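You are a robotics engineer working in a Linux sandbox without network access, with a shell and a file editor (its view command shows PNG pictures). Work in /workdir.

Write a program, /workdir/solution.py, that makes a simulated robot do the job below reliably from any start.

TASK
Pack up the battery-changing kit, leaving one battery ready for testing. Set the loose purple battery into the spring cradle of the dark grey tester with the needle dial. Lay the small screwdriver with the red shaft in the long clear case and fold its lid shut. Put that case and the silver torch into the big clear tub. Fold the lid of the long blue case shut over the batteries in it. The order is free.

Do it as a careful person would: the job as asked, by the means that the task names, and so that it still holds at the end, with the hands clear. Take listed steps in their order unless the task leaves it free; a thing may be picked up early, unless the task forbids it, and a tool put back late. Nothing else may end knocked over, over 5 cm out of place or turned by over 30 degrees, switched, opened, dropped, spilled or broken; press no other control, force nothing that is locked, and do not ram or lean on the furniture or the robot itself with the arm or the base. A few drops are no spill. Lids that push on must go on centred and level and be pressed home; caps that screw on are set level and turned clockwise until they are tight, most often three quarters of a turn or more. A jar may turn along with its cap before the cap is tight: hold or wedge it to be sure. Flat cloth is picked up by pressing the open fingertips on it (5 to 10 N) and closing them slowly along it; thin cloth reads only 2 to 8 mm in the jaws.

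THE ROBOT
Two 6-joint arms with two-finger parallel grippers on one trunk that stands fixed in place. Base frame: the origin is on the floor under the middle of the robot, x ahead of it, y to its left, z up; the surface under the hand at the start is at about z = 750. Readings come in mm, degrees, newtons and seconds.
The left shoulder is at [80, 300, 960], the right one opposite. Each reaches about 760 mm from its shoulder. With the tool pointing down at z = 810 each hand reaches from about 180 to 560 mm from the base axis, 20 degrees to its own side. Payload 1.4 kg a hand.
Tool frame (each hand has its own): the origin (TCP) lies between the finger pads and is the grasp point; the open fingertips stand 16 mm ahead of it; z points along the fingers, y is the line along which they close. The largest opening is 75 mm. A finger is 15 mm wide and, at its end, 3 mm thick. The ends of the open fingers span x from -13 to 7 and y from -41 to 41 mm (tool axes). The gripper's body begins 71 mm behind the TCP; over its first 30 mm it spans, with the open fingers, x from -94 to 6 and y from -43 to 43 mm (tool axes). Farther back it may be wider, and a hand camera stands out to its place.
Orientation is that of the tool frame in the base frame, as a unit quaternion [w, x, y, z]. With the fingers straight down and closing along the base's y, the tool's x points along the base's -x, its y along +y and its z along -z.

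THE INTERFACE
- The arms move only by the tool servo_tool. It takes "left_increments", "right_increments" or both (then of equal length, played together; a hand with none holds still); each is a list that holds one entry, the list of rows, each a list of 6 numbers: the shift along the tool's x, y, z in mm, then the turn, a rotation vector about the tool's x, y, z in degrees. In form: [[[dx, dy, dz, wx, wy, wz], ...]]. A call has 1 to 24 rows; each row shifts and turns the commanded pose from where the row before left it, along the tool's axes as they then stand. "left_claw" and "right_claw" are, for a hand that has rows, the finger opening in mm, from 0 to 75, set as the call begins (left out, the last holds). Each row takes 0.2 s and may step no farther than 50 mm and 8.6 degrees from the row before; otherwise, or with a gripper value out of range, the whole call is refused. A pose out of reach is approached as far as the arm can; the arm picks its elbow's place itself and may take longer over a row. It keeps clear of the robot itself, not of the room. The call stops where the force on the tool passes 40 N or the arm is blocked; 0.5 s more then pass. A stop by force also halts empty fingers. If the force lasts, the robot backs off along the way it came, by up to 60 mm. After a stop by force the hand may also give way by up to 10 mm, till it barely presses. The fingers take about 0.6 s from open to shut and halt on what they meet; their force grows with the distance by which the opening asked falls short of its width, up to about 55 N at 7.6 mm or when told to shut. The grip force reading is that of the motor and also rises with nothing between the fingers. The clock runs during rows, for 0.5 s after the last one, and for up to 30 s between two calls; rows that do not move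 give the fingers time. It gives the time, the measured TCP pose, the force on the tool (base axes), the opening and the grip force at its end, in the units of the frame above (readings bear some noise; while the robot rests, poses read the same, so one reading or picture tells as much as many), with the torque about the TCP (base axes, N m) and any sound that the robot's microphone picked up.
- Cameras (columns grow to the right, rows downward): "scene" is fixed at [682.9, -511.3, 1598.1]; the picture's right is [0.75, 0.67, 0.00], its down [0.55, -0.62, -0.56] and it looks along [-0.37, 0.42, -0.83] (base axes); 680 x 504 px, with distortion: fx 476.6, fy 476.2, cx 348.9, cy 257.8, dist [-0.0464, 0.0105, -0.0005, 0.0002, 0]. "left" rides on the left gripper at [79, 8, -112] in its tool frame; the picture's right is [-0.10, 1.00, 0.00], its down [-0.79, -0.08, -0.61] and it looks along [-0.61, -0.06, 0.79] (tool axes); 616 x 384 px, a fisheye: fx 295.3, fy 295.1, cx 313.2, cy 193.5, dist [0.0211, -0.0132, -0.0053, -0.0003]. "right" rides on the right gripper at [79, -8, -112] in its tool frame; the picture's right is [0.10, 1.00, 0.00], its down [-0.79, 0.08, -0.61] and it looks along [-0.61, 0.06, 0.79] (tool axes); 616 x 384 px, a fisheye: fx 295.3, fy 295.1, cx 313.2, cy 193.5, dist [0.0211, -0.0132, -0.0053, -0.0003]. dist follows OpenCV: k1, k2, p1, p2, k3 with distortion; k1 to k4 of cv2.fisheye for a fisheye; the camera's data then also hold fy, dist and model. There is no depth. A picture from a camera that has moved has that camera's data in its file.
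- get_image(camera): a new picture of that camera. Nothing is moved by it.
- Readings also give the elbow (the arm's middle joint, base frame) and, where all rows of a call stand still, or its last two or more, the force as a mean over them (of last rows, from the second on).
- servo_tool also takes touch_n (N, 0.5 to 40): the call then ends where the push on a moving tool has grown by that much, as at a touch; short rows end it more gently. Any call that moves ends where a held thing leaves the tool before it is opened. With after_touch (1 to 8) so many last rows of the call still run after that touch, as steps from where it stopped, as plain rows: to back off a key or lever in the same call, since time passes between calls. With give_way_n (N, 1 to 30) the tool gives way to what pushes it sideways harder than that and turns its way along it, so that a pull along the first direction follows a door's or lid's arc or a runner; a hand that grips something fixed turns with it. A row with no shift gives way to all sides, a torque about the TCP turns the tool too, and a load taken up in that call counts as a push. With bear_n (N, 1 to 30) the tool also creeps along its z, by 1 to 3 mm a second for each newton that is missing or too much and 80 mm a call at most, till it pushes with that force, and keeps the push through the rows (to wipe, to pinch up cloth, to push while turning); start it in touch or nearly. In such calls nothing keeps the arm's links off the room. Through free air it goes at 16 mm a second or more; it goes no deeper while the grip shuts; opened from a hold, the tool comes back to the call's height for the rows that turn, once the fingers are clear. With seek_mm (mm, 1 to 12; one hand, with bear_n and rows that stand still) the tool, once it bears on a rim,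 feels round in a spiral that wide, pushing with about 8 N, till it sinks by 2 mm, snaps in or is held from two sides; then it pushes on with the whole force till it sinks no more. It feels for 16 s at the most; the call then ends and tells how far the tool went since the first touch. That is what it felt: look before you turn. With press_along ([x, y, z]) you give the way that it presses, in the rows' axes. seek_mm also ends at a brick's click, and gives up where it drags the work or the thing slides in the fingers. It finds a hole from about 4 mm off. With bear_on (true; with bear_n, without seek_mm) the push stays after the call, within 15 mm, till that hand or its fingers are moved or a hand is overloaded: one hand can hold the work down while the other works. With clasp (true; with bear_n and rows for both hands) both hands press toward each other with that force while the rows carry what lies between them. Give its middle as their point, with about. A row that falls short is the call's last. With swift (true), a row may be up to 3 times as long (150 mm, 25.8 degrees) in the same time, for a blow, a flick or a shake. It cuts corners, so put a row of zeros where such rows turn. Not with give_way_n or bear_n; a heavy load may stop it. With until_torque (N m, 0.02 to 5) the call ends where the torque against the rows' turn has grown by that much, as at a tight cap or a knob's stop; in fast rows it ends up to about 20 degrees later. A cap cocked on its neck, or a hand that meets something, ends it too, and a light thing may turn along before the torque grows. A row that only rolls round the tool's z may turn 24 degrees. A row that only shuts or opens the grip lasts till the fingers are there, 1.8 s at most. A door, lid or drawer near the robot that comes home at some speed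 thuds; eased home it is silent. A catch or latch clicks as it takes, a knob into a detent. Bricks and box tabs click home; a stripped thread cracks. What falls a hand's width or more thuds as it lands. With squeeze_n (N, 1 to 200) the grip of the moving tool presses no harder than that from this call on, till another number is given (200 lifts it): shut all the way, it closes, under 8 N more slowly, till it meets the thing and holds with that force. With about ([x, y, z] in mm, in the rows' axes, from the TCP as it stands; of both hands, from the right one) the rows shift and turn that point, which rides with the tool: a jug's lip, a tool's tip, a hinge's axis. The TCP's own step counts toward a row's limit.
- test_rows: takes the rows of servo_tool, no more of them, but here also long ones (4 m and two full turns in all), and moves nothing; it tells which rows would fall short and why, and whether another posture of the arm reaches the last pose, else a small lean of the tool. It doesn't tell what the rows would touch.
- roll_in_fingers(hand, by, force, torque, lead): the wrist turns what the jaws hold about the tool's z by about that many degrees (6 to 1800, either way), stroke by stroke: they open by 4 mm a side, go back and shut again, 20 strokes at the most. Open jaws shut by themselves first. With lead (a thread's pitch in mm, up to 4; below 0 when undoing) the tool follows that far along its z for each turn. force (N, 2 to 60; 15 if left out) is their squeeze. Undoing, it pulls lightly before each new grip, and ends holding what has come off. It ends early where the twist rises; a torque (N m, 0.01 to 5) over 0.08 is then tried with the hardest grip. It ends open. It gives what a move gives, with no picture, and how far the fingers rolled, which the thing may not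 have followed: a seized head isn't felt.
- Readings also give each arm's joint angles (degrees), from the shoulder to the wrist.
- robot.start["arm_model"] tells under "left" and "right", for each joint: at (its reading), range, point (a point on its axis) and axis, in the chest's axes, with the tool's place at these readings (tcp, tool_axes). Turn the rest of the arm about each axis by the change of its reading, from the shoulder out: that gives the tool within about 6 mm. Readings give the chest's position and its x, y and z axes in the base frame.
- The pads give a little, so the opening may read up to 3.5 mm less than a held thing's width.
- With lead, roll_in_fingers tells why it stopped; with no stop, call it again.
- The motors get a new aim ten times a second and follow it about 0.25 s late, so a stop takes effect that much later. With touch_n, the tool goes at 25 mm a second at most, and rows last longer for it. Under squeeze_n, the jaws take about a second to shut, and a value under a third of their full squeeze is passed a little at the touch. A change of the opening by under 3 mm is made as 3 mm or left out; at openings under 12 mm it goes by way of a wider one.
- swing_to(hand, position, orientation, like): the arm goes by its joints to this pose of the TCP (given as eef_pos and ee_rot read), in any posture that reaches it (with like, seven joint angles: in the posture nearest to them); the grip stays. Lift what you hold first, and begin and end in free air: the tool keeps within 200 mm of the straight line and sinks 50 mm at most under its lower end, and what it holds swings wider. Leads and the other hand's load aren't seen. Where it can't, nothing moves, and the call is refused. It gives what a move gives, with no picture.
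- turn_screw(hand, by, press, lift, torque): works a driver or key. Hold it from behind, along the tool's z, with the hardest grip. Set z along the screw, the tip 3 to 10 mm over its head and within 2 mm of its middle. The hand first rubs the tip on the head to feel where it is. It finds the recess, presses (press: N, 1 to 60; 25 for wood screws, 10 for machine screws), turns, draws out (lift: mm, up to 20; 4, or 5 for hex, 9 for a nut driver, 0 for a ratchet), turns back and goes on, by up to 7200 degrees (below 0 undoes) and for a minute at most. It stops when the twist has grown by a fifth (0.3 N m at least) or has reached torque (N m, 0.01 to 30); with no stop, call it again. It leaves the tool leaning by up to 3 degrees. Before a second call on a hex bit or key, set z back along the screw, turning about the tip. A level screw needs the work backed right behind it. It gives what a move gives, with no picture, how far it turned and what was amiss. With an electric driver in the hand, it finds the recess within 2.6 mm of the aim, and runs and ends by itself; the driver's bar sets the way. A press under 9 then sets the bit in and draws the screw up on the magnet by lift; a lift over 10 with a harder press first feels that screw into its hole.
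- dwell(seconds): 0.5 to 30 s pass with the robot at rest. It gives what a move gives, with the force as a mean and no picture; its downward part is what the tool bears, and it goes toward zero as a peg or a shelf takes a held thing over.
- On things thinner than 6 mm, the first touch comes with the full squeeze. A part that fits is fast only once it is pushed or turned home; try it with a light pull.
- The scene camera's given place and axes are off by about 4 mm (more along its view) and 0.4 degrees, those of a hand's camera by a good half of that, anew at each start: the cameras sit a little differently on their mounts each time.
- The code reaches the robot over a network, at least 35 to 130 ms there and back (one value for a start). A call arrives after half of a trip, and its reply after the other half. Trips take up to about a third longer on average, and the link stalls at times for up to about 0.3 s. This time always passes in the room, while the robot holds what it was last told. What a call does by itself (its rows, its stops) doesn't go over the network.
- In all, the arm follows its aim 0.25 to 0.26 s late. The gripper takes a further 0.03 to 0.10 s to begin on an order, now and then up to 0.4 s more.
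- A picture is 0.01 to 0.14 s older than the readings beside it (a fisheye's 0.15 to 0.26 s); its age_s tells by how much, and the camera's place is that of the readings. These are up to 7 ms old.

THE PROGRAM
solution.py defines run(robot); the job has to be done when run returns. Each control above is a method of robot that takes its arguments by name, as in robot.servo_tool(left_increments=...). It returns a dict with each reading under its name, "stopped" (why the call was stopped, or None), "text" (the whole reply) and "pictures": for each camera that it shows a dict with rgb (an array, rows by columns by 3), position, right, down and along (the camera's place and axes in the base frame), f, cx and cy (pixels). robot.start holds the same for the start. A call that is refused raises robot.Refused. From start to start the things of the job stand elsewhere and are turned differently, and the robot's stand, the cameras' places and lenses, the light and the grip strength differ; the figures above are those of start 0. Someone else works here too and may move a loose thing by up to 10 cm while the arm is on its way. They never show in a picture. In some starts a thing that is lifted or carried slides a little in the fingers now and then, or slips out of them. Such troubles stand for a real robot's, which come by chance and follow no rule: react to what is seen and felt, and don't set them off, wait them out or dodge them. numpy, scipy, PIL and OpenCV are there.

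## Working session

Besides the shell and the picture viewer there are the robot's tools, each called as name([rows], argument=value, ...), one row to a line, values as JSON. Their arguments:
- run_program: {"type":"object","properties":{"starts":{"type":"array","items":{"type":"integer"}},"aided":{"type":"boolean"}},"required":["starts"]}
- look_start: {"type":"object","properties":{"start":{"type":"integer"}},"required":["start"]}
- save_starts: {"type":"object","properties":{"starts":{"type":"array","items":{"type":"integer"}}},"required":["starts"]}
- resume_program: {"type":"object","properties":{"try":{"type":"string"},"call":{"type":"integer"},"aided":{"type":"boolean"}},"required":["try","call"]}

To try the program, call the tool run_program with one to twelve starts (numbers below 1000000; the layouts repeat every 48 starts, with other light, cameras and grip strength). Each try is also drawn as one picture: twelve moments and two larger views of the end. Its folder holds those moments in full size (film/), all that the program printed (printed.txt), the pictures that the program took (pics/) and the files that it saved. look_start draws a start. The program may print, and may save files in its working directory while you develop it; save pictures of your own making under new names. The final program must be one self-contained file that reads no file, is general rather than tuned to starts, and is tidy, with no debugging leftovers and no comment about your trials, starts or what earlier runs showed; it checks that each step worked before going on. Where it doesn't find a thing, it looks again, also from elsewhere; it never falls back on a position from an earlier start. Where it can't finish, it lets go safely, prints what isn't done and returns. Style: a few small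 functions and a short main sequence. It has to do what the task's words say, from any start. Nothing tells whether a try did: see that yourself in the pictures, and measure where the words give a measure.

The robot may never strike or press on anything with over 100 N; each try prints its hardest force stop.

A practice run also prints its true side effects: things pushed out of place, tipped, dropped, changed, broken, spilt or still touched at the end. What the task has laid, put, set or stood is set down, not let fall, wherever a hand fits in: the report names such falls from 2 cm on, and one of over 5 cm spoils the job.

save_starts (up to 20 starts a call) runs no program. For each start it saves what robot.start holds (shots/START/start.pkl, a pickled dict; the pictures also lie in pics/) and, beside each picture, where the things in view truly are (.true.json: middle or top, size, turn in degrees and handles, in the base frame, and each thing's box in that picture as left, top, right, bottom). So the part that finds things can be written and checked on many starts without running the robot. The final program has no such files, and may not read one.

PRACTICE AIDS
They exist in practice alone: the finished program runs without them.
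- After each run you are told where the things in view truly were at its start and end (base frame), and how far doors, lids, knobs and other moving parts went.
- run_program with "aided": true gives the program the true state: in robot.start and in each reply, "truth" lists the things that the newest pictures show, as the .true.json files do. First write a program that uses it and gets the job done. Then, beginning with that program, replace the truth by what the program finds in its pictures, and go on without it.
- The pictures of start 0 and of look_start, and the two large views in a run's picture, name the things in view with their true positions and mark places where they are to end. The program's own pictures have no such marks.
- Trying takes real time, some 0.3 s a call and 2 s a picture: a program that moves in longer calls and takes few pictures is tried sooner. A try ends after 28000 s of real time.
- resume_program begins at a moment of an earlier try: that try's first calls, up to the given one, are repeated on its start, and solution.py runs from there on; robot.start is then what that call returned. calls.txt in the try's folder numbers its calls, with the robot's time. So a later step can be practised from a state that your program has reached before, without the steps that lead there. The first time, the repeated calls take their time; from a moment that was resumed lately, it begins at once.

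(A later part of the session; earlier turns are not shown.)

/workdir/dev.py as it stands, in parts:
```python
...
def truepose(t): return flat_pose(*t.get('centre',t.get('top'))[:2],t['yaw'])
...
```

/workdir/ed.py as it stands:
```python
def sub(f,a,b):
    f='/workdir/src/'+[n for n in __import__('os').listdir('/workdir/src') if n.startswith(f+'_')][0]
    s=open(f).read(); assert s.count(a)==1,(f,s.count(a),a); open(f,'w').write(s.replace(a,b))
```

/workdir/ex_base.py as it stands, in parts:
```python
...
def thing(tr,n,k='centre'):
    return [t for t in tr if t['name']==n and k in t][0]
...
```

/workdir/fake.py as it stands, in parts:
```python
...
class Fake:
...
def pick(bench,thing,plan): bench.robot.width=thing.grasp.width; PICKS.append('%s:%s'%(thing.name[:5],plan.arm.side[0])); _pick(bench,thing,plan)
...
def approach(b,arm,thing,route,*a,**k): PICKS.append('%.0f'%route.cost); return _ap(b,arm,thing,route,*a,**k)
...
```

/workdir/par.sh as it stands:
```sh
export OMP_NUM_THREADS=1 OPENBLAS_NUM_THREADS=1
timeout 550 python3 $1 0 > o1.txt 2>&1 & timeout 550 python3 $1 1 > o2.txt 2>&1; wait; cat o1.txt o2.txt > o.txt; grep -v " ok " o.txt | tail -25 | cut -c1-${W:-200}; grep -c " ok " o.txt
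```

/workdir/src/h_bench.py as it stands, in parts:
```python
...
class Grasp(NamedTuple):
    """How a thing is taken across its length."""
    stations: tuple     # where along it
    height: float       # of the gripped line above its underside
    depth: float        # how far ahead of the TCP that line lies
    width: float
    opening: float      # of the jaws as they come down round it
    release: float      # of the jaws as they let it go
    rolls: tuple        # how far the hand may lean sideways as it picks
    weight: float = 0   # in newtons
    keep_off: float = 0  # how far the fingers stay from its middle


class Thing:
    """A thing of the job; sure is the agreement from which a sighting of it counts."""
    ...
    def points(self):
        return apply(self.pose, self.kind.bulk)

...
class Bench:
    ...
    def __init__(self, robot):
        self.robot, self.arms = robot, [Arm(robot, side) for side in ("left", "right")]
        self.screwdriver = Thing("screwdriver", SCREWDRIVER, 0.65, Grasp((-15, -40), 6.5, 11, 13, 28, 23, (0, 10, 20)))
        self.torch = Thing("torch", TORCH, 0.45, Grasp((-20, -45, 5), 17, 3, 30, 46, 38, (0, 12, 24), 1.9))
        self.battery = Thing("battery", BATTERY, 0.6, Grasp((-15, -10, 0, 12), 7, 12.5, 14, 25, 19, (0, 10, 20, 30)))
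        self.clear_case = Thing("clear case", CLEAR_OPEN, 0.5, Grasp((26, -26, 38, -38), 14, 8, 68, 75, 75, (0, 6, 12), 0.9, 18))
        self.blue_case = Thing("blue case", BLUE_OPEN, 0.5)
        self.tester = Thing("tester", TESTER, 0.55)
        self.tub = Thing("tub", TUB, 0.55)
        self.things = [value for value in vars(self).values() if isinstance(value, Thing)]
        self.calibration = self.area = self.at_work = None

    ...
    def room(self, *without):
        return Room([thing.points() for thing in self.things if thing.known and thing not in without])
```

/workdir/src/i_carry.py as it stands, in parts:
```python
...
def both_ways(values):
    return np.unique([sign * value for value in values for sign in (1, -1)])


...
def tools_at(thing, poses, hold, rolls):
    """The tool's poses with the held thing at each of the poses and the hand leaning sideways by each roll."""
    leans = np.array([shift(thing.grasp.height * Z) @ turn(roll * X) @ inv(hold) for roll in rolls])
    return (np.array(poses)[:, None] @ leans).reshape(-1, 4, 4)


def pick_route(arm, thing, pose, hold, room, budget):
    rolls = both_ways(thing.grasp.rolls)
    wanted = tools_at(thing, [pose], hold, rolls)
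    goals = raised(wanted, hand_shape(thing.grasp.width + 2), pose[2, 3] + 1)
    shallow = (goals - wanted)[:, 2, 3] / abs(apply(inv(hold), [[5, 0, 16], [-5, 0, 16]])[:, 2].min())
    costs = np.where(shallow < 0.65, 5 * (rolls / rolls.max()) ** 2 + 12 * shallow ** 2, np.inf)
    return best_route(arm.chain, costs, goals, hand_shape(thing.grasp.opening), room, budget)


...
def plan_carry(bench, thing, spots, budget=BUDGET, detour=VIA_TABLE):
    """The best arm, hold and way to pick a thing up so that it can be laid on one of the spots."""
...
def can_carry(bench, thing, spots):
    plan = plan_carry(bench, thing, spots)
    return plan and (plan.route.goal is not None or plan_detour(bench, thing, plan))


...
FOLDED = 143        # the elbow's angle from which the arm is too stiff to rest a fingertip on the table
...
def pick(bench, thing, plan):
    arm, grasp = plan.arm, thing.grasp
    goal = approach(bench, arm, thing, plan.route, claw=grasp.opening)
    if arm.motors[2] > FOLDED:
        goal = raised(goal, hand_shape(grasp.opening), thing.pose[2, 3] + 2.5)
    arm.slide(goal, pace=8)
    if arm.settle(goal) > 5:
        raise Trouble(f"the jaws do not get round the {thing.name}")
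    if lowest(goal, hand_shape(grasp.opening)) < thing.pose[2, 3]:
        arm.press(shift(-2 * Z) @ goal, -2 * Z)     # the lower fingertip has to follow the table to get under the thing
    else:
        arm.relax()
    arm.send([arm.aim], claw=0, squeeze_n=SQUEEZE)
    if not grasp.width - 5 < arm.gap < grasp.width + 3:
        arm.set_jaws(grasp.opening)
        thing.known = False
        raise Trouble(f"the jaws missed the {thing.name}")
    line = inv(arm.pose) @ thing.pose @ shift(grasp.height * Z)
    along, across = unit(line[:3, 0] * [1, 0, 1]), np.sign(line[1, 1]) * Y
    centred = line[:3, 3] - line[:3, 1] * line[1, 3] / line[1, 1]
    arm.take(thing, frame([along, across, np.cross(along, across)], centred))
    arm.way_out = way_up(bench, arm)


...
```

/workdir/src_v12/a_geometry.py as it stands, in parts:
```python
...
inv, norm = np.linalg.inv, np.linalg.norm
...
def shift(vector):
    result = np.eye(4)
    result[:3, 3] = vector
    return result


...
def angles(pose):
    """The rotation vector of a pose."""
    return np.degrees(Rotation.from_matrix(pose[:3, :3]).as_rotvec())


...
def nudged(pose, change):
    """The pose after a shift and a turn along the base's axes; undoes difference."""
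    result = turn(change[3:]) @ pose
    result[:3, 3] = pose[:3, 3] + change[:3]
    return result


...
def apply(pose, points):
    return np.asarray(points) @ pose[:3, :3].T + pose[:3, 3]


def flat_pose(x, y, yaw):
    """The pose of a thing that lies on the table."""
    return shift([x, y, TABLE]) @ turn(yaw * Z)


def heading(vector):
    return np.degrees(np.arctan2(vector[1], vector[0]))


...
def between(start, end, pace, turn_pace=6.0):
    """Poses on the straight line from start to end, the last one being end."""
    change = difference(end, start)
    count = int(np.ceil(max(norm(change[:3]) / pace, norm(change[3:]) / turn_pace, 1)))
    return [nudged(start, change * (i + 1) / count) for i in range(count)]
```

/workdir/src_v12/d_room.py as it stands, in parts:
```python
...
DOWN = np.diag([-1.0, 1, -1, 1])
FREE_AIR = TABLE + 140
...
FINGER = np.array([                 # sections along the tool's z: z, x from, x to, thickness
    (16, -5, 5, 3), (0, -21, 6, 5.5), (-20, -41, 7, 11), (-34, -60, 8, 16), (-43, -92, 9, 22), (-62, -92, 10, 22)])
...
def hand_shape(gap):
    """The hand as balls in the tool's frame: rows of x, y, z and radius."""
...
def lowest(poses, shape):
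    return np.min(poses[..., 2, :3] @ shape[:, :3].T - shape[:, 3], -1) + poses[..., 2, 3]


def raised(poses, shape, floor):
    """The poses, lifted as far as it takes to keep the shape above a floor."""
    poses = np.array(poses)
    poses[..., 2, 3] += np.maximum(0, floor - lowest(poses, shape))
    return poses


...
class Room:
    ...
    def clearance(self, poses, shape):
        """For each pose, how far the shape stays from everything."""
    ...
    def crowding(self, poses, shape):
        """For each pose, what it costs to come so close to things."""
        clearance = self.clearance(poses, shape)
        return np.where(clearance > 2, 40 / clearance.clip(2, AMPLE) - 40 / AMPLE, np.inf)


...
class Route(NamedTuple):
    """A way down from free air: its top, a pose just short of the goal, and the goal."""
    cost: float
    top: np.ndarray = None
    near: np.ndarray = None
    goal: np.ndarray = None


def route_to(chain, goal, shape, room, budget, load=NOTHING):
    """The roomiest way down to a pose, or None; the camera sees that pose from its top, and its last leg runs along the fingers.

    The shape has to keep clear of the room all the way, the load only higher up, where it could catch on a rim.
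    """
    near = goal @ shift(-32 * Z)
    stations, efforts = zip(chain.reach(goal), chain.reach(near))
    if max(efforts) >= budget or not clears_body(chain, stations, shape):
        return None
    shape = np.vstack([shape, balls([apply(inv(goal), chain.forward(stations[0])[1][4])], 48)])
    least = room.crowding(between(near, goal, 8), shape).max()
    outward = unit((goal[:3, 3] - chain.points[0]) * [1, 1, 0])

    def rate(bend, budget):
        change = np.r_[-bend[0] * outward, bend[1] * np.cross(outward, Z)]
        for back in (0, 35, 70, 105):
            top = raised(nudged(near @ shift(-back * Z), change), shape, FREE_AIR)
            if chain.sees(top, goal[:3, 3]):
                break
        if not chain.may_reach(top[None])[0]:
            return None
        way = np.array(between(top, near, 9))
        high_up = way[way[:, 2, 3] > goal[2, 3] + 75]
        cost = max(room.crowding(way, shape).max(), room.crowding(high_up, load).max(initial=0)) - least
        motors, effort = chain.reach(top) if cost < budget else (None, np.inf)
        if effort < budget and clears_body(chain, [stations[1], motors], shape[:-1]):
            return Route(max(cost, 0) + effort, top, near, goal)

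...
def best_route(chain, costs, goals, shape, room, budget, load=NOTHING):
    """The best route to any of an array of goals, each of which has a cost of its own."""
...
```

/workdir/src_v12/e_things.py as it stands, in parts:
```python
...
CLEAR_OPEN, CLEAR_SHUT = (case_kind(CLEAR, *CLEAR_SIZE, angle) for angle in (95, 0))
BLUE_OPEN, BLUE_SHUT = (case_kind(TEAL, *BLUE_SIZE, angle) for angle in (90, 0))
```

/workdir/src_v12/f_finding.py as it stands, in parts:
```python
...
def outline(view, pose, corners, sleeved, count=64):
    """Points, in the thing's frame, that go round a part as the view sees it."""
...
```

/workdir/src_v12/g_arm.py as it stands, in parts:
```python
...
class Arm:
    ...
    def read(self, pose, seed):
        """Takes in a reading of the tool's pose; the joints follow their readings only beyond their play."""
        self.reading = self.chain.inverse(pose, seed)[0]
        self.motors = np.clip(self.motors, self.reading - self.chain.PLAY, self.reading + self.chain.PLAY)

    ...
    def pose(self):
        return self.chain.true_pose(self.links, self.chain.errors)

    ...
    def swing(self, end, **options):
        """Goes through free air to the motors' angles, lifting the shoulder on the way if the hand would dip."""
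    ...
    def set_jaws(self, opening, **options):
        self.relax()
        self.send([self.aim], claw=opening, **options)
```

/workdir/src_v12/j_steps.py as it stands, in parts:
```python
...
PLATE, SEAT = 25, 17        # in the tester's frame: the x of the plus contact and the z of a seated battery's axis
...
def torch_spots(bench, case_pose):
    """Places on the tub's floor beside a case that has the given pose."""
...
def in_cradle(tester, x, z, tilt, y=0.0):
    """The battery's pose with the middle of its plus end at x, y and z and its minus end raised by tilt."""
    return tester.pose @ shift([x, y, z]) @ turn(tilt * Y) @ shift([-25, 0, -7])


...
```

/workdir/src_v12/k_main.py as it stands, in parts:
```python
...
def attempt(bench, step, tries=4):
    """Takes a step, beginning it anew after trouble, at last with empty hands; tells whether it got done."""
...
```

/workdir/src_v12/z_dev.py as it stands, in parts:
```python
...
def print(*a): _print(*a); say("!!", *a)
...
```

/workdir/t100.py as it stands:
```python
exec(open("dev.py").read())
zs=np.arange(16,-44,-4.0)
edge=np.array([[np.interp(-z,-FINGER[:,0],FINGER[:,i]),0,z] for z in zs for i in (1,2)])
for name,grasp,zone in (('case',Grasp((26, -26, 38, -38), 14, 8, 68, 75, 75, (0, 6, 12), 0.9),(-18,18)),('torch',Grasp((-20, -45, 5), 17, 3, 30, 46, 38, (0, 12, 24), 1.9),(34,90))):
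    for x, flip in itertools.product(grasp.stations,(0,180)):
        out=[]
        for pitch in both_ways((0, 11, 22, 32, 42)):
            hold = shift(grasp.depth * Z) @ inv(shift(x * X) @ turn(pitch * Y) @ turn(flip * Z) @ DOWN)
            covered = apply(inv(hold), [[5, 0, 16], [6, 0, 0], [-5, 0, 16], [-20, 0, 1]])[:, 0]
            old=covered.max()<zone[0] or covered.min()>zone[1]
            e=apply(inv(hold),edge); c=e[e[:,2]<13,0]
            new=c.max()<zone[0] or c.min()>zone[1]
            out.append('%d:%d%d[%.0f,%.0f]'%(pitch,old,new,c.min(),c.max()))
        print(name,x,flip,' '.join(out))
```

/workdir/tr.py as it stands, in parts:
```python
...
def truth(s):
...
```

```bash
cd /workdir && sed -i 's/^edge=.*/edge=np.array([(x,0,z) for z,*xs,_ in FINGER for x in xs])/; s/e\[:,2\]<13/e[:,2]<15/; s/(34,90)/(30,90)/' t100.py && python3 t100.py
```

```text
case 26 0 -42:00[16,35] -32:00[17,34] -22:00[17,34] -11:11[19,45] 0:11[20,47] 11:11[20,48] 22:11[18,130] 32:00[18,141] 42:00[17,141]
case 26 180 -42:00[-89,35] -32:00[-89,34] -22:00[-78,34] -11:00[4,32] 0:00[5,32] 11:00[7,33] 22:01[18,35] 32:00[18,35] 42:00[17,36]
case -26 0 -42:00[-36,-17] -32:00[-35,-18] -22:01[-35,-18] -11:00[-33,-7] 0:00[-32,-5] 11:00[-32,-4] 22:00[-34,78] 32:00[-34,89] 42:00[-35,89]
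case -26 180 -42:00[-141,-17] -32:00[-141,-18] -22:11[-130,-18] -11:11[-48,-20] 0:11[-47,-20] 11:11[-45,-19] 22:00[-34,-17] 32:00[-34,-17] 42:00[-35,-16]
case 38 0 -42:11[28,47] -32:11[29,46] -22:11[29,46] -11:11[31,57] 0:11[32,59] 11:11[32,60] 22:11[30,142] 32:11[30,153] 42:11[29,153]
case 38 180 -42:10[-77,47] -32:00[-77,46] -22:00[-66,46] -11:00[16,44] 0:00[17,44] 11:11[19,45] 22:11[30,47] 32:11[30,47] 42:11[29,48]
case -38 0 -42:11[-48,-29] -32:11[-47,-30] -22:11[-47,-30] -11:11[-45,-19] 0:00[-44,-17] 11:00[-44,-16] 22:00[-46,66] 32:00[-46,77] 42:10[-47,77]
case -38 180 -42:11[-153,-29] -32:11[-153,-30] -22:11[-142,-30] -11:11[-60,-32] 0:11[-59,-32] 11:11[-57,-31] 22:11[-46,-29] 32:11[-46,-29] 42:11[-47,-28]
torch -20 0 -42:11[-41,-8] -32:11[-27,-4] -22:11[-27,-2] -11:11[-26,0] 0:11[-26,1] 11:11[-27,25] 22:10[-30,83] 32:10[-31,92] 42:10[-32,92]
torch -20 180 -42:11[-132,-8] -32:11[-132,-9] -22:11[-123,-10] -11:11[-65,-13] 0:11[-41,-14] 11:11[-40,-14] 22:11[-38,-13] 32:11[-36,-13] 42:11[-32,1]
torch -45 0 -42:11[-66,-33] -32:11[-52,-29] -22:11[-52,-27] -11:11[-51,-25] 0:11[-51,-24] 11:11[-52,-0] 22:10[-55,58] 32:10[-56,67] 42:10[-57,67]
torch -45 180 -42:11[-157,-33] -32:11[-157,-34] -22:11[-148,-35] -11:11[-90,-38] 0:11[-66,-39] 11:11[-65,-39] 22:11[-63,-38] 32:11[-61,-38] 42:11[-57,-24]
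torch 5 0 -42:11[-16,17] -32:11[-2,21] -22:11[-2,23] -11:11[-1,25] 0:11[-1,26] 11:10[-2,50] 22:10[-5,108] 32:10[-6,117] 42:10[-7,117]
torch 5 180 -42:11[-107,17] -32:11[-107,16] -22:11[-98,15] -11:11[-40,12] 0:11[-16,11] 11:11[-15,11] 22:11[-13,12] 32:11[-11,12] 42:11[-7,26]
```

```bash
cd /workdir && cp o.txt o_prev.txt; bash par.sh fake.py; cp o.txt o_before.txt; python3 - <<'E'
exec(open('ed.py').read())
sub('d',"""            top = raised(nudged(near @ shift(-back * Z), change), shape, FREE_AIR)
""","""            top = raised(nudged(near @ shift(-back * Z), change), opened, FREE_AIR)
""")
sub('d',"""    least = room.crowding(between(near, goal, 8), shape).max()
""","""    opened = np.vstack([shape, hand_shape(75)])
    least = room.crowding(between(near, goal, 8), shape).max()
""")
sub('d','''    """A way down from free air: its top, a pose just short of the goal, and the goal."""''','''    """A way down from free air: its top, a pose just short of the goal, the goal, and the jaws' opening for a pick."""''')
sub('d',"""    goal: np.ndarray = None

""","""    goal: np.ndarray = None
    opening: float = None

""")
sub('h',"""    stations: tuple     # where along it
    height: float       # of the gripped line above its underside
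    depth: float        # how far ahead of the TCP that line lies
    width: float
    opening: float      # of the jaws as they come down round it
    release: float      # of the jaws as they let it go
    rolls: tuple        # how far the hand may lean sideways as it picks
    weight: float = 0   # in newtons
    keep_off: float = 0  # how far the fingers stay from its middle
""","""    stations: tuple         # where along it
    height: float           # of the gripped line above its underside
    depth: float            # how far ahead of the TCP that line lies
    width: float
    opening: float          # of the jaws as they come down round it
    release: float          # of the jaws as they let it go
    rolls: tuple            # how far the hand may lean sideways as it picks
    weight: float = 0       # in newtons
    keep_off: tuple = ()    # the stretch along it that is too wide for the fingers to cover
""")
sub('h',"""Grasp((-20, -45, 5), 17, 3, 30, 46, 38, (0, 12, 24), 1.9))""","""Grasp((-20, -45, 5), 17, 3, 30, 46, 38, (0, 12, 24), 1.9, (25, 85)))""")
sub('h',"""        self.clear_case = Thing("clear case", CLEAR_OPEN, 0.5, Grasp((26, -26, 38, -38), 14, 8, 68, 75, 75, (0, 6, 12), 0.9, 18))
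""","""        self.clear_case = Thing("clear case", CLEAR_OPEN, 0.5,
                                Grasp((26, -26, 38, -38), 14, 8, 68, 75, 75, (0, 6, 12), 0.9, (-18, 18)))
""")
sub('i',"""        covered = apply(inv(hold), [[5, 0, 16], [6, 0, 0], [-5, 0, 16], [-20, 0, 1]])[:, 0]
        if not grasp.keep_off or min(covered * np.sign(x)) > grasp.keep_off:
""","""        outline = apply(inv(hold), [(edge, 0, z) for z, *edges, _ in FINGER for edge in edges])
        covered = outline[outline[:, 2] < 16, 0]
        if not grasp.keep_off or covered.max() < grasp.keep_off[0] or covered.min() > grasp.keep_off[1]:
""")
sub('i',"""    rolls = both_ways(thing.grasp.rolls)
    wanted = tools_at(thing, [pose], hold, rolls)
    goals = raised(wanted, hand_shape(thing.grasp.width + 2), pose[2, 3] + 1)
""","""    \"\"\"The best way to get the jaws round a thing; where it lies close to another, they open less and wedge it away.\"\"\"
    grasp, rolls = thing.grasp, both_ways(thing.grasp.rolls)
    wanted = tools_at(thing, [pose], hold, rolls)
    goals = raised(wanted, hand_shape(grasp.width + 2), pose[2, 3] + 1)
""")
sub('i',"""    return best_route(arm.chain, costs, goals, hand_shape(thing.grasp.opening), room, budget)
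""","""    for cost, opening, gap in (0, grasp.opening, grasp.opening), (15, min(grasp.opening, grasp.width + 7), grasp.width - 2):
        route = best_route(arm.chain, costs + cost, goals, hand_shape(gap), room, budget)
        if route:
            return route._replace(opening=opening)
    return None
""")
sub('i',"""    arm, grasp = plan.arm, thing.grasp
    goal = approach(bench, arm, thing, plan.route, claw=grasp.opening)
    if arm.motors[2] > FOLDED:
        goal = raised(goal, hand_shape(grasp.opening), thing.pose[2, 3] + 2.5)
""","""    arm, grasp, opening = plan.arm, thing.grasp, plan.route.opening
    goal = approach(bench, arm, thing, plan.route, claw=opening)
    if arm.motors[2] > FOLDED:
        goal = raised(goal, hand_shape(opening), thing.pose[2, 3] + 2.5)
""")
sub('i',"""    if lowest(goal, hand_shape(grasp.opening)) < thing.pose[2, 3]:""","""    if lowest(goal, hand_shape(opening)) < thing.pose[2, 3]:""")
sub('i',"""        arm.set_jaws(grasp.opening)
        thing.known = False""","""        arm.set_jaws(opening)
        thing.known = False""")
E
cat dev.py; python3 t100.py | head -0; bash par.sh fake.py; diff <(sed 's/ sim.*//' o_before.txt) <(sed 's/ sim.*//' o.txt)
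```

```text
48
import glob,pickle,time,sys,json
for f in sorted(glob.glob('/workdir/src/[a-y]_*.py')): exec(compile(open(f).read(),f,'exec'))
from mont import mont
np.set_printoptions(precision=2,suppress=True,linewidth=200)
def bright(i,g=0.7): return np.clip(255*(i/255.)**g,0,255).astype(np.uint8)[...,::-1].copy()
def old_views(run):
    st,sc,log=pickle.load(open(run+'/log.pkl','rb'))
    ch={h:Chain(st,h) for h in ('left','right')}; V=[View(sc['pictures']['scene'])]
    for h,r,p,c in log:
        k=ch[h]; q,_=k.inverse(camera_pose(p)@inv(k.mount),np.array(r[h+'_joint angles'])[k.used]); qc,_=k.inverse(c,q)
        V.append(View(p,k,q+k.sag(q)-k.PLAY*np.tanh((qc-q)/0.1))); V[-1].q=q; V[-1].lag=qc-q
    return st,list(ch.values()),V
import geo
from tr import truth,start
def onplane(v,uv,z): return geo.onplane(v.lens,v.pose,uv,z)
def button(v,c):
    uv=v.project(np.array(c,float)); H,W=v.red.shape
    if not(10<uv[0]<W-10 and 10<uv[1]<H-10): return None
    m=((v.blue<-0.45)&(v.light>-0.5)).astype(np.uint8); n,l,s,ce=cv2.connectedComponentsWithStats(m)
    ok=[i for i in range(1,n) if s[i,4]>6 and norm(onplane(v,ce[i],c[2])-c)<40]
    if not ok: return None
    i=max(ok,key=lambda i:-v.blue[l==i].min())
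    return (onplane(v,ce[i],c[2]-1)-c)[:2]
def calibrated(run):
    st,ch,V=old_views(run); [find_fingertips(k,[v for v in V if v.chain is k][:6]) for k in ch]; C=Calibration(ch,V); return st,ch,V,C
def plane(v,F,xs,ys,z,img=None):
    P=apply(F,lattice(xs,ys,[z])).reshape(len(xs),len(ys),3)
    return sample(v.rgb if img is None else img,v.project(P))
def loadposes(f):
    V=[]
    for l,p in pickle.load(open(f,'rb')): V.append(View(l)); V[-1].pose=p
    return V
def gridded(img,xs,ys,every=5,k=1,lab=10):
    img=np.ascontiguousarray(img); o=img.copy()
    for i,x in enumerate(xs):
        if abs(x/every-round(x/every))<1e-4:
            cv2.line(o,(0,i*k),(o.shape[1],i*k),(0,255,0),1)
            if round(x)%lab==0: cv2.putText(img,'%d'%round(x),(0,i*k+4),0,0.4,(0,255,255),1); cv2.putText(o,'%d'%round(x),(0,i*k+4),0,0.4,(0,255,255),1)
    for j,y in enumerate(ys):
        if abs(y/every-round(y/every))<1e-4:
            cv2.line(o,(j*k,0),(j*k,o.shape[0]),(0,255,0),1)
            if round(y)%lab==0: cv2.putText(img,'%d'%round(y),(j*k-8,10),0,0.4,(0,255,255),1); cv2.putText(o,'%d'%round(y),(j*k-8,10),0,0.4,(0,255,255),1)
    return cv2.addWeighted(img,0.85,o,0.15,0)
def tomo(V,F,axis,along,us,zs,ch=lambda v:np.log(v.rgb.mean(2)+5)):
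    acc=0;cnt=0
    for v in V:
        P=lattice(us,along,zs).reshape(len(us),len(along),len(zs),3) if axis=='y' else lattice(along,us,zs).reshape(len(along),len(us),len(zs),3).transpose(1,0,2,3)
        g=sample(ch(v),v.project(apply(F,P)),np.nan); g=np.nanmedian(g,1).astype(np.float32)
        gz,gu=np.gradient(g.T); e=np.hypot(gu,gz)/abs(us[1]-us[0]); ok=np.isfinite(e); acc=acc+np.sqrt(np.nan_to_num(e)); cnt=cnt+ok
    a=acc/np.maximum(cnt,1); return cv2.cvtColor(np.clip((a-np.percentile(a,5))/(a.max()-np.percentile(a,5))*255,0,255).astype(np.uint8),cv2.COLOR_GRAY2BGR)
def loadviews(run,f):
    st=pickle.load(open(run+'/log.pkl','rb')); ch={h:Chain(st[0],h) for h in ('left','right')}; L=pickle.load(open(f,'rb')); V=[]
    for (l,p),h in zip(L,[None]+[e[0] for e in st[2]]): V.append(View(l,ch.get(h))); V[-1].pose=p
    return V
KINDS={'doubtful battery':BATTERY,'tester cradle':TESTER,'small screwdriver':SCREWDRIVER,'torch':TORCH,'clear plastic tub':TUB,'clear case':CLEAR_OPEN,'blue case':BLUE_OPEN}
def truepose(t): return flat_pose(*t.get('centre',t.get('top'))[:2],t['yaw'])
def drawn(v,kind,pose,size=200,k=3,im=None):
    c=v.project(apply(pose,kind.bulk.mean(0))); P=np.vstack([v.project(apply(pose,outline(v,pose,p[0],kind.sleeved,96))) for p in kind.parts])
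    lo,hi=P.min(0),P.max(0); c=(lo+hi)/2; k=size/(max(hi-lo)+16)
    M=np.array([[k,0,size/2-k*c[0]],[0,k,size/2-k*c[1]]]); im=cv2.warpAffine(bright(np.float32(v.rgb)*(0.6+0.4*v.clear[...,None])),M,(size,size),flags=cv2.INTER_CUBIC)
    for p in P@M[:,:2].T+M[:,2]: cv2.circle(im,tuple(np.int32(p*16)),12,(0,255,0),-1,cv2.LINE_AA,4)
    return im
def shots(run):
    st,S=pickle.load(open(run+'/shots.pkl','rb'))
    try: ch={h:Chain(st,h) for h in ('left','right')}
    except Exception: s0=start(int(run.split('start')[1])); ch={h:Chain(s0,h) for h in ('left','right')}
    def get(i):
        s=S[i]; k=ch.get(s['side'])
        if k: k.errors=s['errors']
        v=View(s['lens'],k,s['links'],s['gap'] or 0); v.pose=s['pose']; v.shot=s; return v
    return get,S
def tile(ims,n,f='v/a.png'):
    h,w=max(i.shape[0] for i in ims),max(i.shape[1] for i in ims)
    ims=[np.pad(i,((0,h-i.shape[0]),(0,w-i.shape[1]),(0,0))) for i in ims]
    while len(ims)%n: ims.append(ims[0]*0)
    cv2.imwrite(f,np.vstack([np.hstack(ims[i:i+n]) for i in range(0,len(ims),n)]))
48
3c3
< 4 ok 0 screw:r 0 3 0 batte:l 0 1 batte:l 1 4 5 clear:l 0 0 clear:r 0 5 torch:r 0 6
---
> 4 ok 0 screw:r 0 3 0 batte:l 0 2 batte:l 1 4 5 clear:l 0 0 clear:r 0 5 torch:r 0 6
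47c47
< 45 ok 0 screw:l 2 4 0 batte:l 1 1 batte:l 0 5 3 clear:l 0 0 clear:r 0 2 torch:r 0 1
---
> 45 ok 0 screw:l 2 4 0 batte:l 4 1 batte:l 0 5 3 clear:l 0 0 clear:r 0 2 torch:r 0 1Exception ignored on flushing sys.stdout:
BrokenPipeError: [Errno 32] Broken pipe
```

```bash
cd /workdir && cat > t101.py <<'E'
exec(open("fake.py").read().split("if __name__")[0])
n=26
for x,yaw in ((382,92),(386,92),(388,90),(390,90),(382,272)):
    r=Fake(n); b=Bench(r); T=truth(n); PICKS=[]; t=time.time()
    for th,nm in zip(b.things,('small screwdriver','torch','doubtful battery','clear case','blue case','tester cradle','clear plastic tub')): th.pose=truepose(T[nm]); th.known=True
    for a in b.arms: a.chain.errors[16]=-1; a.swing(b.PARKED)
    e=b.tester.pose[0,3]-369; b.area=(e,-720),(e+600,620)
    b.blue_case.kind=BLUE_SHUT; b.clear_case.kind=CLEAR_SHUT; b.things.remove(b.screwdriver); b.battery.pose=in_cradle(b.tester,PLATE,SEAT,0)
    attempt(b,stow_case,1)
    b.torch.pose=flat_pose(x,-312,yaw)
    print('gap',cKDTree(b.blue_case.points()).query(b.torch.points())[0].min(), b.blue_case.pose[:2,3], heading(b.blue_case.pose[:3,0]))
    p=plan_carry(b,b.torch,torch_spots(b,b.clear_case.pose)); print(p and (p.cost,p.route.opening))
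    print(x,yaw,attempt(b,stow_torch,3),PICKS,'cpu %.0f'%(time.time()-t))
E
python3 t101.py
```

```text
Still running in the background as job /tmp/bash_jobs.1000/6912242099d6 (pid 10478).
```

```bash
cat /tmp/bash_jobs.1000/6912242099d6/stdout; top -bn1 | head -12
```

```text
top - 04:03:24 up 18:30,  0 users,  load average: 1.00, 1.07, 1.16
Tasks: 82 total, 2 running, 80 sleep, 0 d-sleep, 0 stopped, 0 zombie
%Cpu(s): 50.0 us,  0.0 sy,  0.0 ni, 47.6 id,  2.4 wa,  0.0 hi,  0.0 si,  0.0 st 
MiB Mem :   3984.7 total,   3527.9 free,    441.4 used,    272.9 buff/cache     
MiB Swap:      0.0 total,      0.0 free,      0.0 used.   3543.4 avail Mem 

  PID USER      PR  NI    VIRT    RES    SHR S  %CPU  %MEM     TIME+ COMMAND
10481 agent     20   0  503212 107404  53912 R  99.3   2.6   9:48.52 python3.13
    1 root      10 -10   68028  15876   9996 S   0.0   0.4   4:58.11 process_a+
    2 root      20   0       0      0      0 S   0.0   0.0   0:00.02 kthreadd
    3 root      20   0       0      0      0 S   0.0   0.0   0:00.00 pool_work+
    4 root       0 -20       0      0      0 I   0.0   0.0   0:00.00 kworker/R+
```

```bash
cd /workdir && kill -- -$(cat /tmp/bash_jobs.1000/6912242099d6/pid); sed -i 's/^    print(x,yaw,attempt.*/    print(x,yaw,"cpu %.0f"%(time.time()-t)); t=time.time(); q=can_carry(b,b.torch,torch_spots(b,b.clear_case.pose)); print(bool(q),"cpu %.0f"%(time.time()-t))/' t101.py; OMP_NUM_THREADS=1 timeout 300 python3 -u t101.py
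```

```text
gap 1.995514954359849 [ 440. -350.] -90.0
(np.float64(10.206506655872758), None)
382 92 cpu 5
True cpu 8
gap 1.65800431451426 [ 440. -350.] -90.0
(np.float64(10.206506655872758), None)
386 92 cpu 5
False cpu 8
gap 1.283073364034788 [ 440. -350.] -90.0
(np.float64(10.206506655872758), None)
388 90 cpu 5
False cpu 9
gap 1.2399105449588244 [ 440. -350.] -90.0
(np.float64(10.206506655872758), None)
390 90 cpu 5
False cpu 9
gap 1.1606240552789493 [ 440. -350.] -90.0
(np.float64(11.935718816157959), None)
382 272 cpu 5
True cpu 8
```

```bash
cd /workdir && cat > t101.py <<'E'
exec(open("fake.py").read().split("if __name__")[0])
n=26
_pk=pick
def pick(b,th,plan):
    if th is b.torch: print('  pick',plan.arm.side,'cost %.1f'%plan.route.cost,'open',plan.route.opening,'hold',(inv(plan.hold)[:3,3]).round(),angles(inv(b.torch.pose)@plan.route.goal@inv(DOWN)).round(), 'clear %.1f'%b.room(th).clearance([plan.route.goal],hand_shape(plan.route.opening))[0])
    _pk(b,th,plan)
for x,y,yaw in ((382,-312,92),(381,-350,90),(381,-350,270),(383,-350,87)):
    r=Fake(n); b=Bench(r); T=truth(n); PICKS=[]; t=time.time()
    for th,nm in zip(b.things,('small screwdriver','torch','doubtful battery','clear case','blue case','tester cradle','clear plastic tub')): th.pose=truepose(T[nm]); th.known=True
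    for a in b.arms: a.chain.errors[16]=-1; a.swing(b.PARKED)
    e=b.tester.pose[0,3]-369; b.area=(e,-720),(e+600,620)
    b.blue_case.kind=BLUE_SHUT; b.clear_case.kind=CLEAR_SHUT; b.things.remove(b.screwdriver); b.battery.pose=in_cradle(b.tester,PLATE,SEAT,0)
    attempt(b,stow_case,1)
    b.torch.pose=flat_pose(x,y,yaw)
    print('gap',cKDTree(b.blue_case.points()).query(b.torch.points())[0].min())
    q=can_carry(b,b.torch,torch_spots(b,b.clear_case.pose)); print(bool(q))
    if q: print(x,yaw,attempt(b,stow_torch,1),PICKS,'cpu %.0f'%(time.time()-t))
E
OMP_NUM_THREADS=1 timeout 300 python3 -u t101.py
```

```text
gap 1.995514954359849
True
  pick right cost 32.7 open 37 hold [ 5. -0.  3.] [ -0.  19. 179.] clear -0.6
  pick right cost 0.0 open 46 hold [-20.   0.   3.] [0. 0. 0.] clear 46.0
382 92 True ['clear:l', '0', '0', 'clear:r', '0', '5', 'torch:r', '33', '0', 'torch:r', '0', '1'] cpu 29
gap 1.684653046134433
True
  pick right cost 26.9 open 37 hold [-20.  -0.   3.] [ -0.  19. 179.] clear 0.1
  pick right cost 0.0 open 46 hold [-20.   0.   3.] [0. 0. 0.] clear 46.0
381 90 True ['clear:l', '0', '0', 'clear:r', '0', '5', 'torch:r', '27', '0', 'torch:r', '0', '1'] cpu 28
gap 1.684653046134433
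True
  pick right cost 26.9 open 37 hold [-20.  -0.   3.] [  0. -19. 179.] clear 0.1
  pick right cost 0.0 open 46 hold [-20.   0.   3.] [0. 0. 0.] clear 46.0
381 270 True ['clear:l', '0', '0', 'clear:r', '0', '5', 'torch:r', '27', '0', 'torch:r', '0', '1'] cpu 30
gap 0.4897634398535606
True
  pick right cost 25.7 open 37 hold [-46.  -0.   3.] [  17.  -19. -177.] clear -0.3
  pick right cost 0.0 open 46 hold [-20.   0.   3.] [0. 0. 0.] clear 46.0
383 87 True ['clear:l', '0', '0', 'clear:r', '0', '5', 'torch:r', '26', '0', 'torch:r', '0', '1'] cpu 40
```

```bash
cd /workdir && cat src/z_dev.py; ls runs | tail -8; ls runs/*065*26* 
```

```text
# ---- dev hooks
import pickle, time, traceback, os
np.set_printoptions(precision=1, suppress=True, linewidth=220)
LOG, SHOTS, CALLS = open("log.txt", "w"), [], [0]
_print = print
def say(*a): _print(*a, file=LOG, flush=True)
def print(*a): _print(*a); say("!!", *a)
def short(p): return "(%.1f %.1f %.1f)" % tuple(p[:3, 3])
class Spy:
    def __init__(s, robot): s.r, s.start, s.Refused, s.truth, s.t = robot, robot.start, robot.Refused, None, 0
    def __getattr__(s, n):
        def f(**k):
            r = getattr(s.r, n)(**k); CALLS[0] += 1; s.truth = r.get("truth", s.truth); s.t = r.get("t", s.t); return r
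        return f
def wrap(owner, name, after):
    d = owner if isinstance(owner, dict) else None
    old = d[name] if d is not None else getattr(owner, name)
    def new(*a, **k):
        t = time.process_time(); r = old(*a, **k); after(r, time.process_time() - t, *a, **k); return r
    new.__name__ = name
    if d is not None: d[name] = new
    else: setattr(owner, name, new)
def watch(truth):
    return ["%s %s" % (t["name"][:9], "%s y%s ft%s" % (t["centre"], t["yaw"], t["foot_top_z"]) if "foot_top_z" in t else t["now"] if "now" in t else "%s y%s" % (t.get("top"), t.get("yaw")))
            for t in truth or [] if t["name"] in DEV.get("watch", [])]
LAST = {}
def changes(truth):
    out = []
    for i, t in enumerate(truth or []):
        if t["name"] == "new battery" or "duster" in t["name"]: continue
        now = (t["now"],) if "now" in t else (*t.get("centre", t.get("top")), t.get("yaw", 0))
        key = t["name"], "now" in t, "centre" in t
        if key == ("clear case", False, False): continue
        if key in LAST and np.abs(np.subtract(now, LAST[key])).max() > (0.25 if "now" in t else 1.1):
            out.append("%s>%s%s" % (t["name"].replace("doubtful ", "").replace("small ", "").replace("clear plastic ", "").replace("clear case", "case").replace(" cradle", "")[:12], ",".join("%g" % a for a in now), "/%g" % np.ptp(t["foot_top_z"]) if "foot_top_z" in t else ""))
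        elif key in LAST: continue
        LAST[key] = now
    return out
TRUE = {"screwdriver": ("small screwdriver", 7), "torch": ("torch", 22), "battery": ("doubtful battery", 7), "clear case": ("clear case", 9.5)}
def in_hand(s, truth):
    if not s.held: return []
    name, z = TRUE[s.held.name]
    t = [t for t in truth or [] if t["name"] == name and "centre" in t]
    if not t: return []
    mine = s.pose @ s.hold @ shift((z - s.held.grasp.height) * Z); t = t[0]
    return ["inhand %s yaw %.0f span %.0f/%.0f" % (apply(inv(mine), t["centre"]), (t["yaw"] - heading(mine[:3, 0]) + 90) % 180 - 90, np.ptp(t["foot_top_z"]), np.ptp(apply(mine, s.held.kind.bulk)[:, 2]))]
_note = Arm.note
def note(s, reply):
    _note(s, reply)
    if hasattr(s, "aim"):
        extra = [l for l in reply["text"].splitlines() if not l.startswith(("left_", "right_", "t:", "chest", "truth")) and l.strip() and "joints allow" not in l]
        extra += changes(reply.get("truth")) + in_hand(s, reply.get("truth"))
        p = s.pose
        say("  #%d t%.1f %s" % (CALLS[0], reply["t"], s.side[0]), short(p), "z", p[:3, 2] * 100, "F", np.array(reply[s.side + "_contact_force"]), "gap", s.gap, reply[s.side + "_gripper_force"], " | ".join(extra)[:300])
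Arm.note = note
wrap(Arm, "press", lambda r, t, s, goal, force: say("   pressed", force, difference(s.pose, goal)))
wrap(Arm, "settle", lambda r, t, s, goal, **k: say("   settled", difference(s.pose, goal), "lag", (s.aim - s.motors).round(2)))
def _shot(v, t, b, arm=None):
    SHOTS.append(dict(view=v, call=CALLS[0], side=arm and arm.side, truth=b.robot.truth, gap=arm and arm.gap, held=arm and arm.held and arm.held.name, hold=arm and arm.hold,
                      things={x.name: x.pose for x in b.things}))
    for old in SHOTS[:-1]: freeze(old, keep=True)
def freeze(d, keep=False):
    v = d.get("view")
    if v is not None:
        d.update(lens=v.lens, pose=v.pose, links=v.links, own=v.own_error, errors=v.chain and v.chain.errors.copy())
        if not keep or v.grain is not None or len(SHOTS) > 12: d.pop("view")
wrap(Bench, "picture", _shot)
wrap(Bench, "overlook", lambda v, t, b: say("   scene %d" % (len(SHOTS) - 1)))
wrap(Bench, "look", lambda v, t, b, arm=None: say("   look %d (#%d) own" % (len(SHOTS) - 1, CALLS[0]), v.own_error.round(2).tolist(), "matches", sum(len(m) for k, m in b.calibration.matches.items() if v in k), "%.1fs" % t, *changes(b.robot.truth)))
wrap(globals(), "search", lambda r, t, kind, views, area, base, hints=(), freedoms=None: say("   search", [n for n, k in globals().items() if k is kind][:1], short(r.pose), "yaw %.1f agree %.2f" % (heading(r.pose[:3, 0]), r.agreement), "moved", difference(r.pose, hints[0])[[0, 1, 5]] if len(hints) else "", "%.1fs" % t))
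def _true_off(b):
    T={t["name"]:t for t in b.robot.truth or []}
    if "doubtful battery" not in T or "tester cradle" not in T: return ""
    c=T["tester cradle"]; t=T["doubtful battery"]
    return "TRUE %s yaw %g span %g" % (apply(inv(flat_pose(*c["top"][:2],c["yaw"])),t["centre"])-[0,0,17], t["yaw"]-c["yaw"], np.ptp(t["foot_top_z"]))
wrap(globals(), "inspect_cradle", lambda r, t, b: say("   OFF", *off_seat(b), _true_off(b), "drift", b.tester.drift))
wrap(globals(), "meet_plate", lambda r, t, b, *a: say("   PLATE grip", short(inv(r)), "was", short(inv(a[1])), _true_off(b)))
wrap(globals(), "let_go", lambda r, t, arm, base: base > TABLE + 9 and say("   LET GO", _true_off(arm)))
wrap(globals(), "rises_freely", lambda r, t, *a: say("   FREE", r))
def _route(r): return "NONE" if not r else "cost %.1f" % r.cost + ("" if r.goal is None else " goal " + short(r.goal) + " x %s z %s" % (r.goal[:3, 0] * 100, r.goal[:3, 2] * 100))
_approach = approach
def approach(bench, arm, thing, route, *a, **k):
    say(" approach", arm.side, thing and thing.name, "holding", arm.held and arm.held.name, _route(route)); return _approach(bench, arm, thing, route, *a, **k)
def save_state(bench, name):
    robot = bench.robot; C = bench.calibration
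    ix = {v: i for i, v in enumerate(C.views)}
    state = dict(call=CALLS[0], chains=[vars(a.chain) for a in bench.arms],
                 arms=[dict(aim=a.aim, way_out=a.way_out, held=a.held and a.held.name, hold=a.hold) for a in bench.arms],
                 views=[(v.lens, v.chain and C.chains.index(v.chain), v.links, v.own_error, v.pose, np.packbits(v.clear > 0)) for v in C.views], n=len(C.survey),
                 matches={(ix[a], ix[b]): m for (a, b), m in C.matches.items()}, area=bench.area, drift={t.name: t.drift for t in bench.things}, contents=[t.name for t in bench.tub.contents], at_work=bench.at_work and bench.at_work.side,
                 things={t.name: (t.pose, t.known, [n for n, k in globals().items() if k is t.kind][0]) for t in bench.things})
    while os.path.exists("state_%s.pkl" % name): name += "_"
    pickle.dump(state, open("state_%s.pkl" % name, "wb")); say("== state", name, "at call", CALLS[0])
def load_state(robot, path):
    st = pickle.load(open(path, "rb")); CALLS[0] = st["call"]
    bench = Bench.__new__(Bench); _init = Chain.__init__
    chains = dict(zip(("left", "right"), st["chains"]))
    Chain.__init__ = lambda s, start, side: vars(s).update({"tried": [], **chains[side]})
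    bench.__init__(robot); Chain.__init__ = _init
    bench.things = [t for t in bench.things if t.name in st["things"]]
    for t in bench.things: t.pose, t.known, k = st["things"][t.name]; t.kind = globals()[k]; t.known = bool(t.known)
    for a, d in zip(bench.arms, st["arms"]):
        a.aim, a.way_out = d["aim"], d["way_out"]; a.take(next((t for t in bench.things if t.name == d["held"]), None), d["hold"])
    C = bench.calibration = Calibration.__new__(Calibration); C.chains = [a.chain for a in bench.arms]; C.views = []
    for lens, c, links, own, pose, clear in st["views"]:
        v = View(lens); v.chain, v.links, v.own_error, v.pose = None if c is None else C.chains[c], links, own, pose
        v.clear = np.uint8(np.unpackbits(clear)[:v.red.size].reshape(v.red.shape)); map_grain(v); C.views.append(v)
    C.survey = C.views[:st["n"]]; C.matches = {(C.views[i], C.views[j]): m for (i, j), m in st["matches"].items()}
    for t in bench.things: t.drift = st.get("drift", {}).get(t.name, t.drift)
    bench.tub.contents = [t for t in bench.things if t.name in st.get("contents", [])]
    bench.area = st["area"]; bench.at_work = next((a for a in bench.arms if a.side == st["at_work"]), None)
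    return bench
_attempt = attempt
def attempt(bench, step, *a, **k):
    if DEV.get("states") and bench.calibration: save_state(bench, step.__name__)
    say("==", step.__name__, "t", bench.robot.t, "call", CALLS[0]); return _attempt(bench, step, *a, **k)
_run = run
def run(robot):
    robot = Spy(robot)
    try:
        if DEV.get("steps"):
            if DEV.get("resume"): bench = load_state(robot, DEV["resume"])
            else: bench = Bench(robot); bench.survey()
            for name in DEV["steps"]: attempt(bench, globals()[name], DEV.get("tries", 2))
        else: _run(robot)
    except Exception: print(traceback.format_exc())
    finally:
        for d in SHOTS: freeze(d)
        pickle.dump((robot.start, SHOTS), open("shots.pkl", "wb")); say("end t", robot.t, "cpu", time.process_time(), "MB", __import__("resource").getrusage(0).ru_maxrss // 1024)
060_start202
061_start193
061_start197
062_start197
065_start10
065_start26
065_start33
065_start42
calls.txt
film
film.png
log.txt
pics
printed.txt
shots.pkl
solution.py
state_load_battery.pkl
state_put_back.pkl
state_put_back_.pkl
state_return_tub.pkl
state_shut_blue_case.pkl
state_shut_clear_case.pkl
state_stand_clear.pkl
state_stow_case.pkl
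state_stow_screwdriver.pkl
state_stow_torch.pkl
state_stow_torch_.pkl
```

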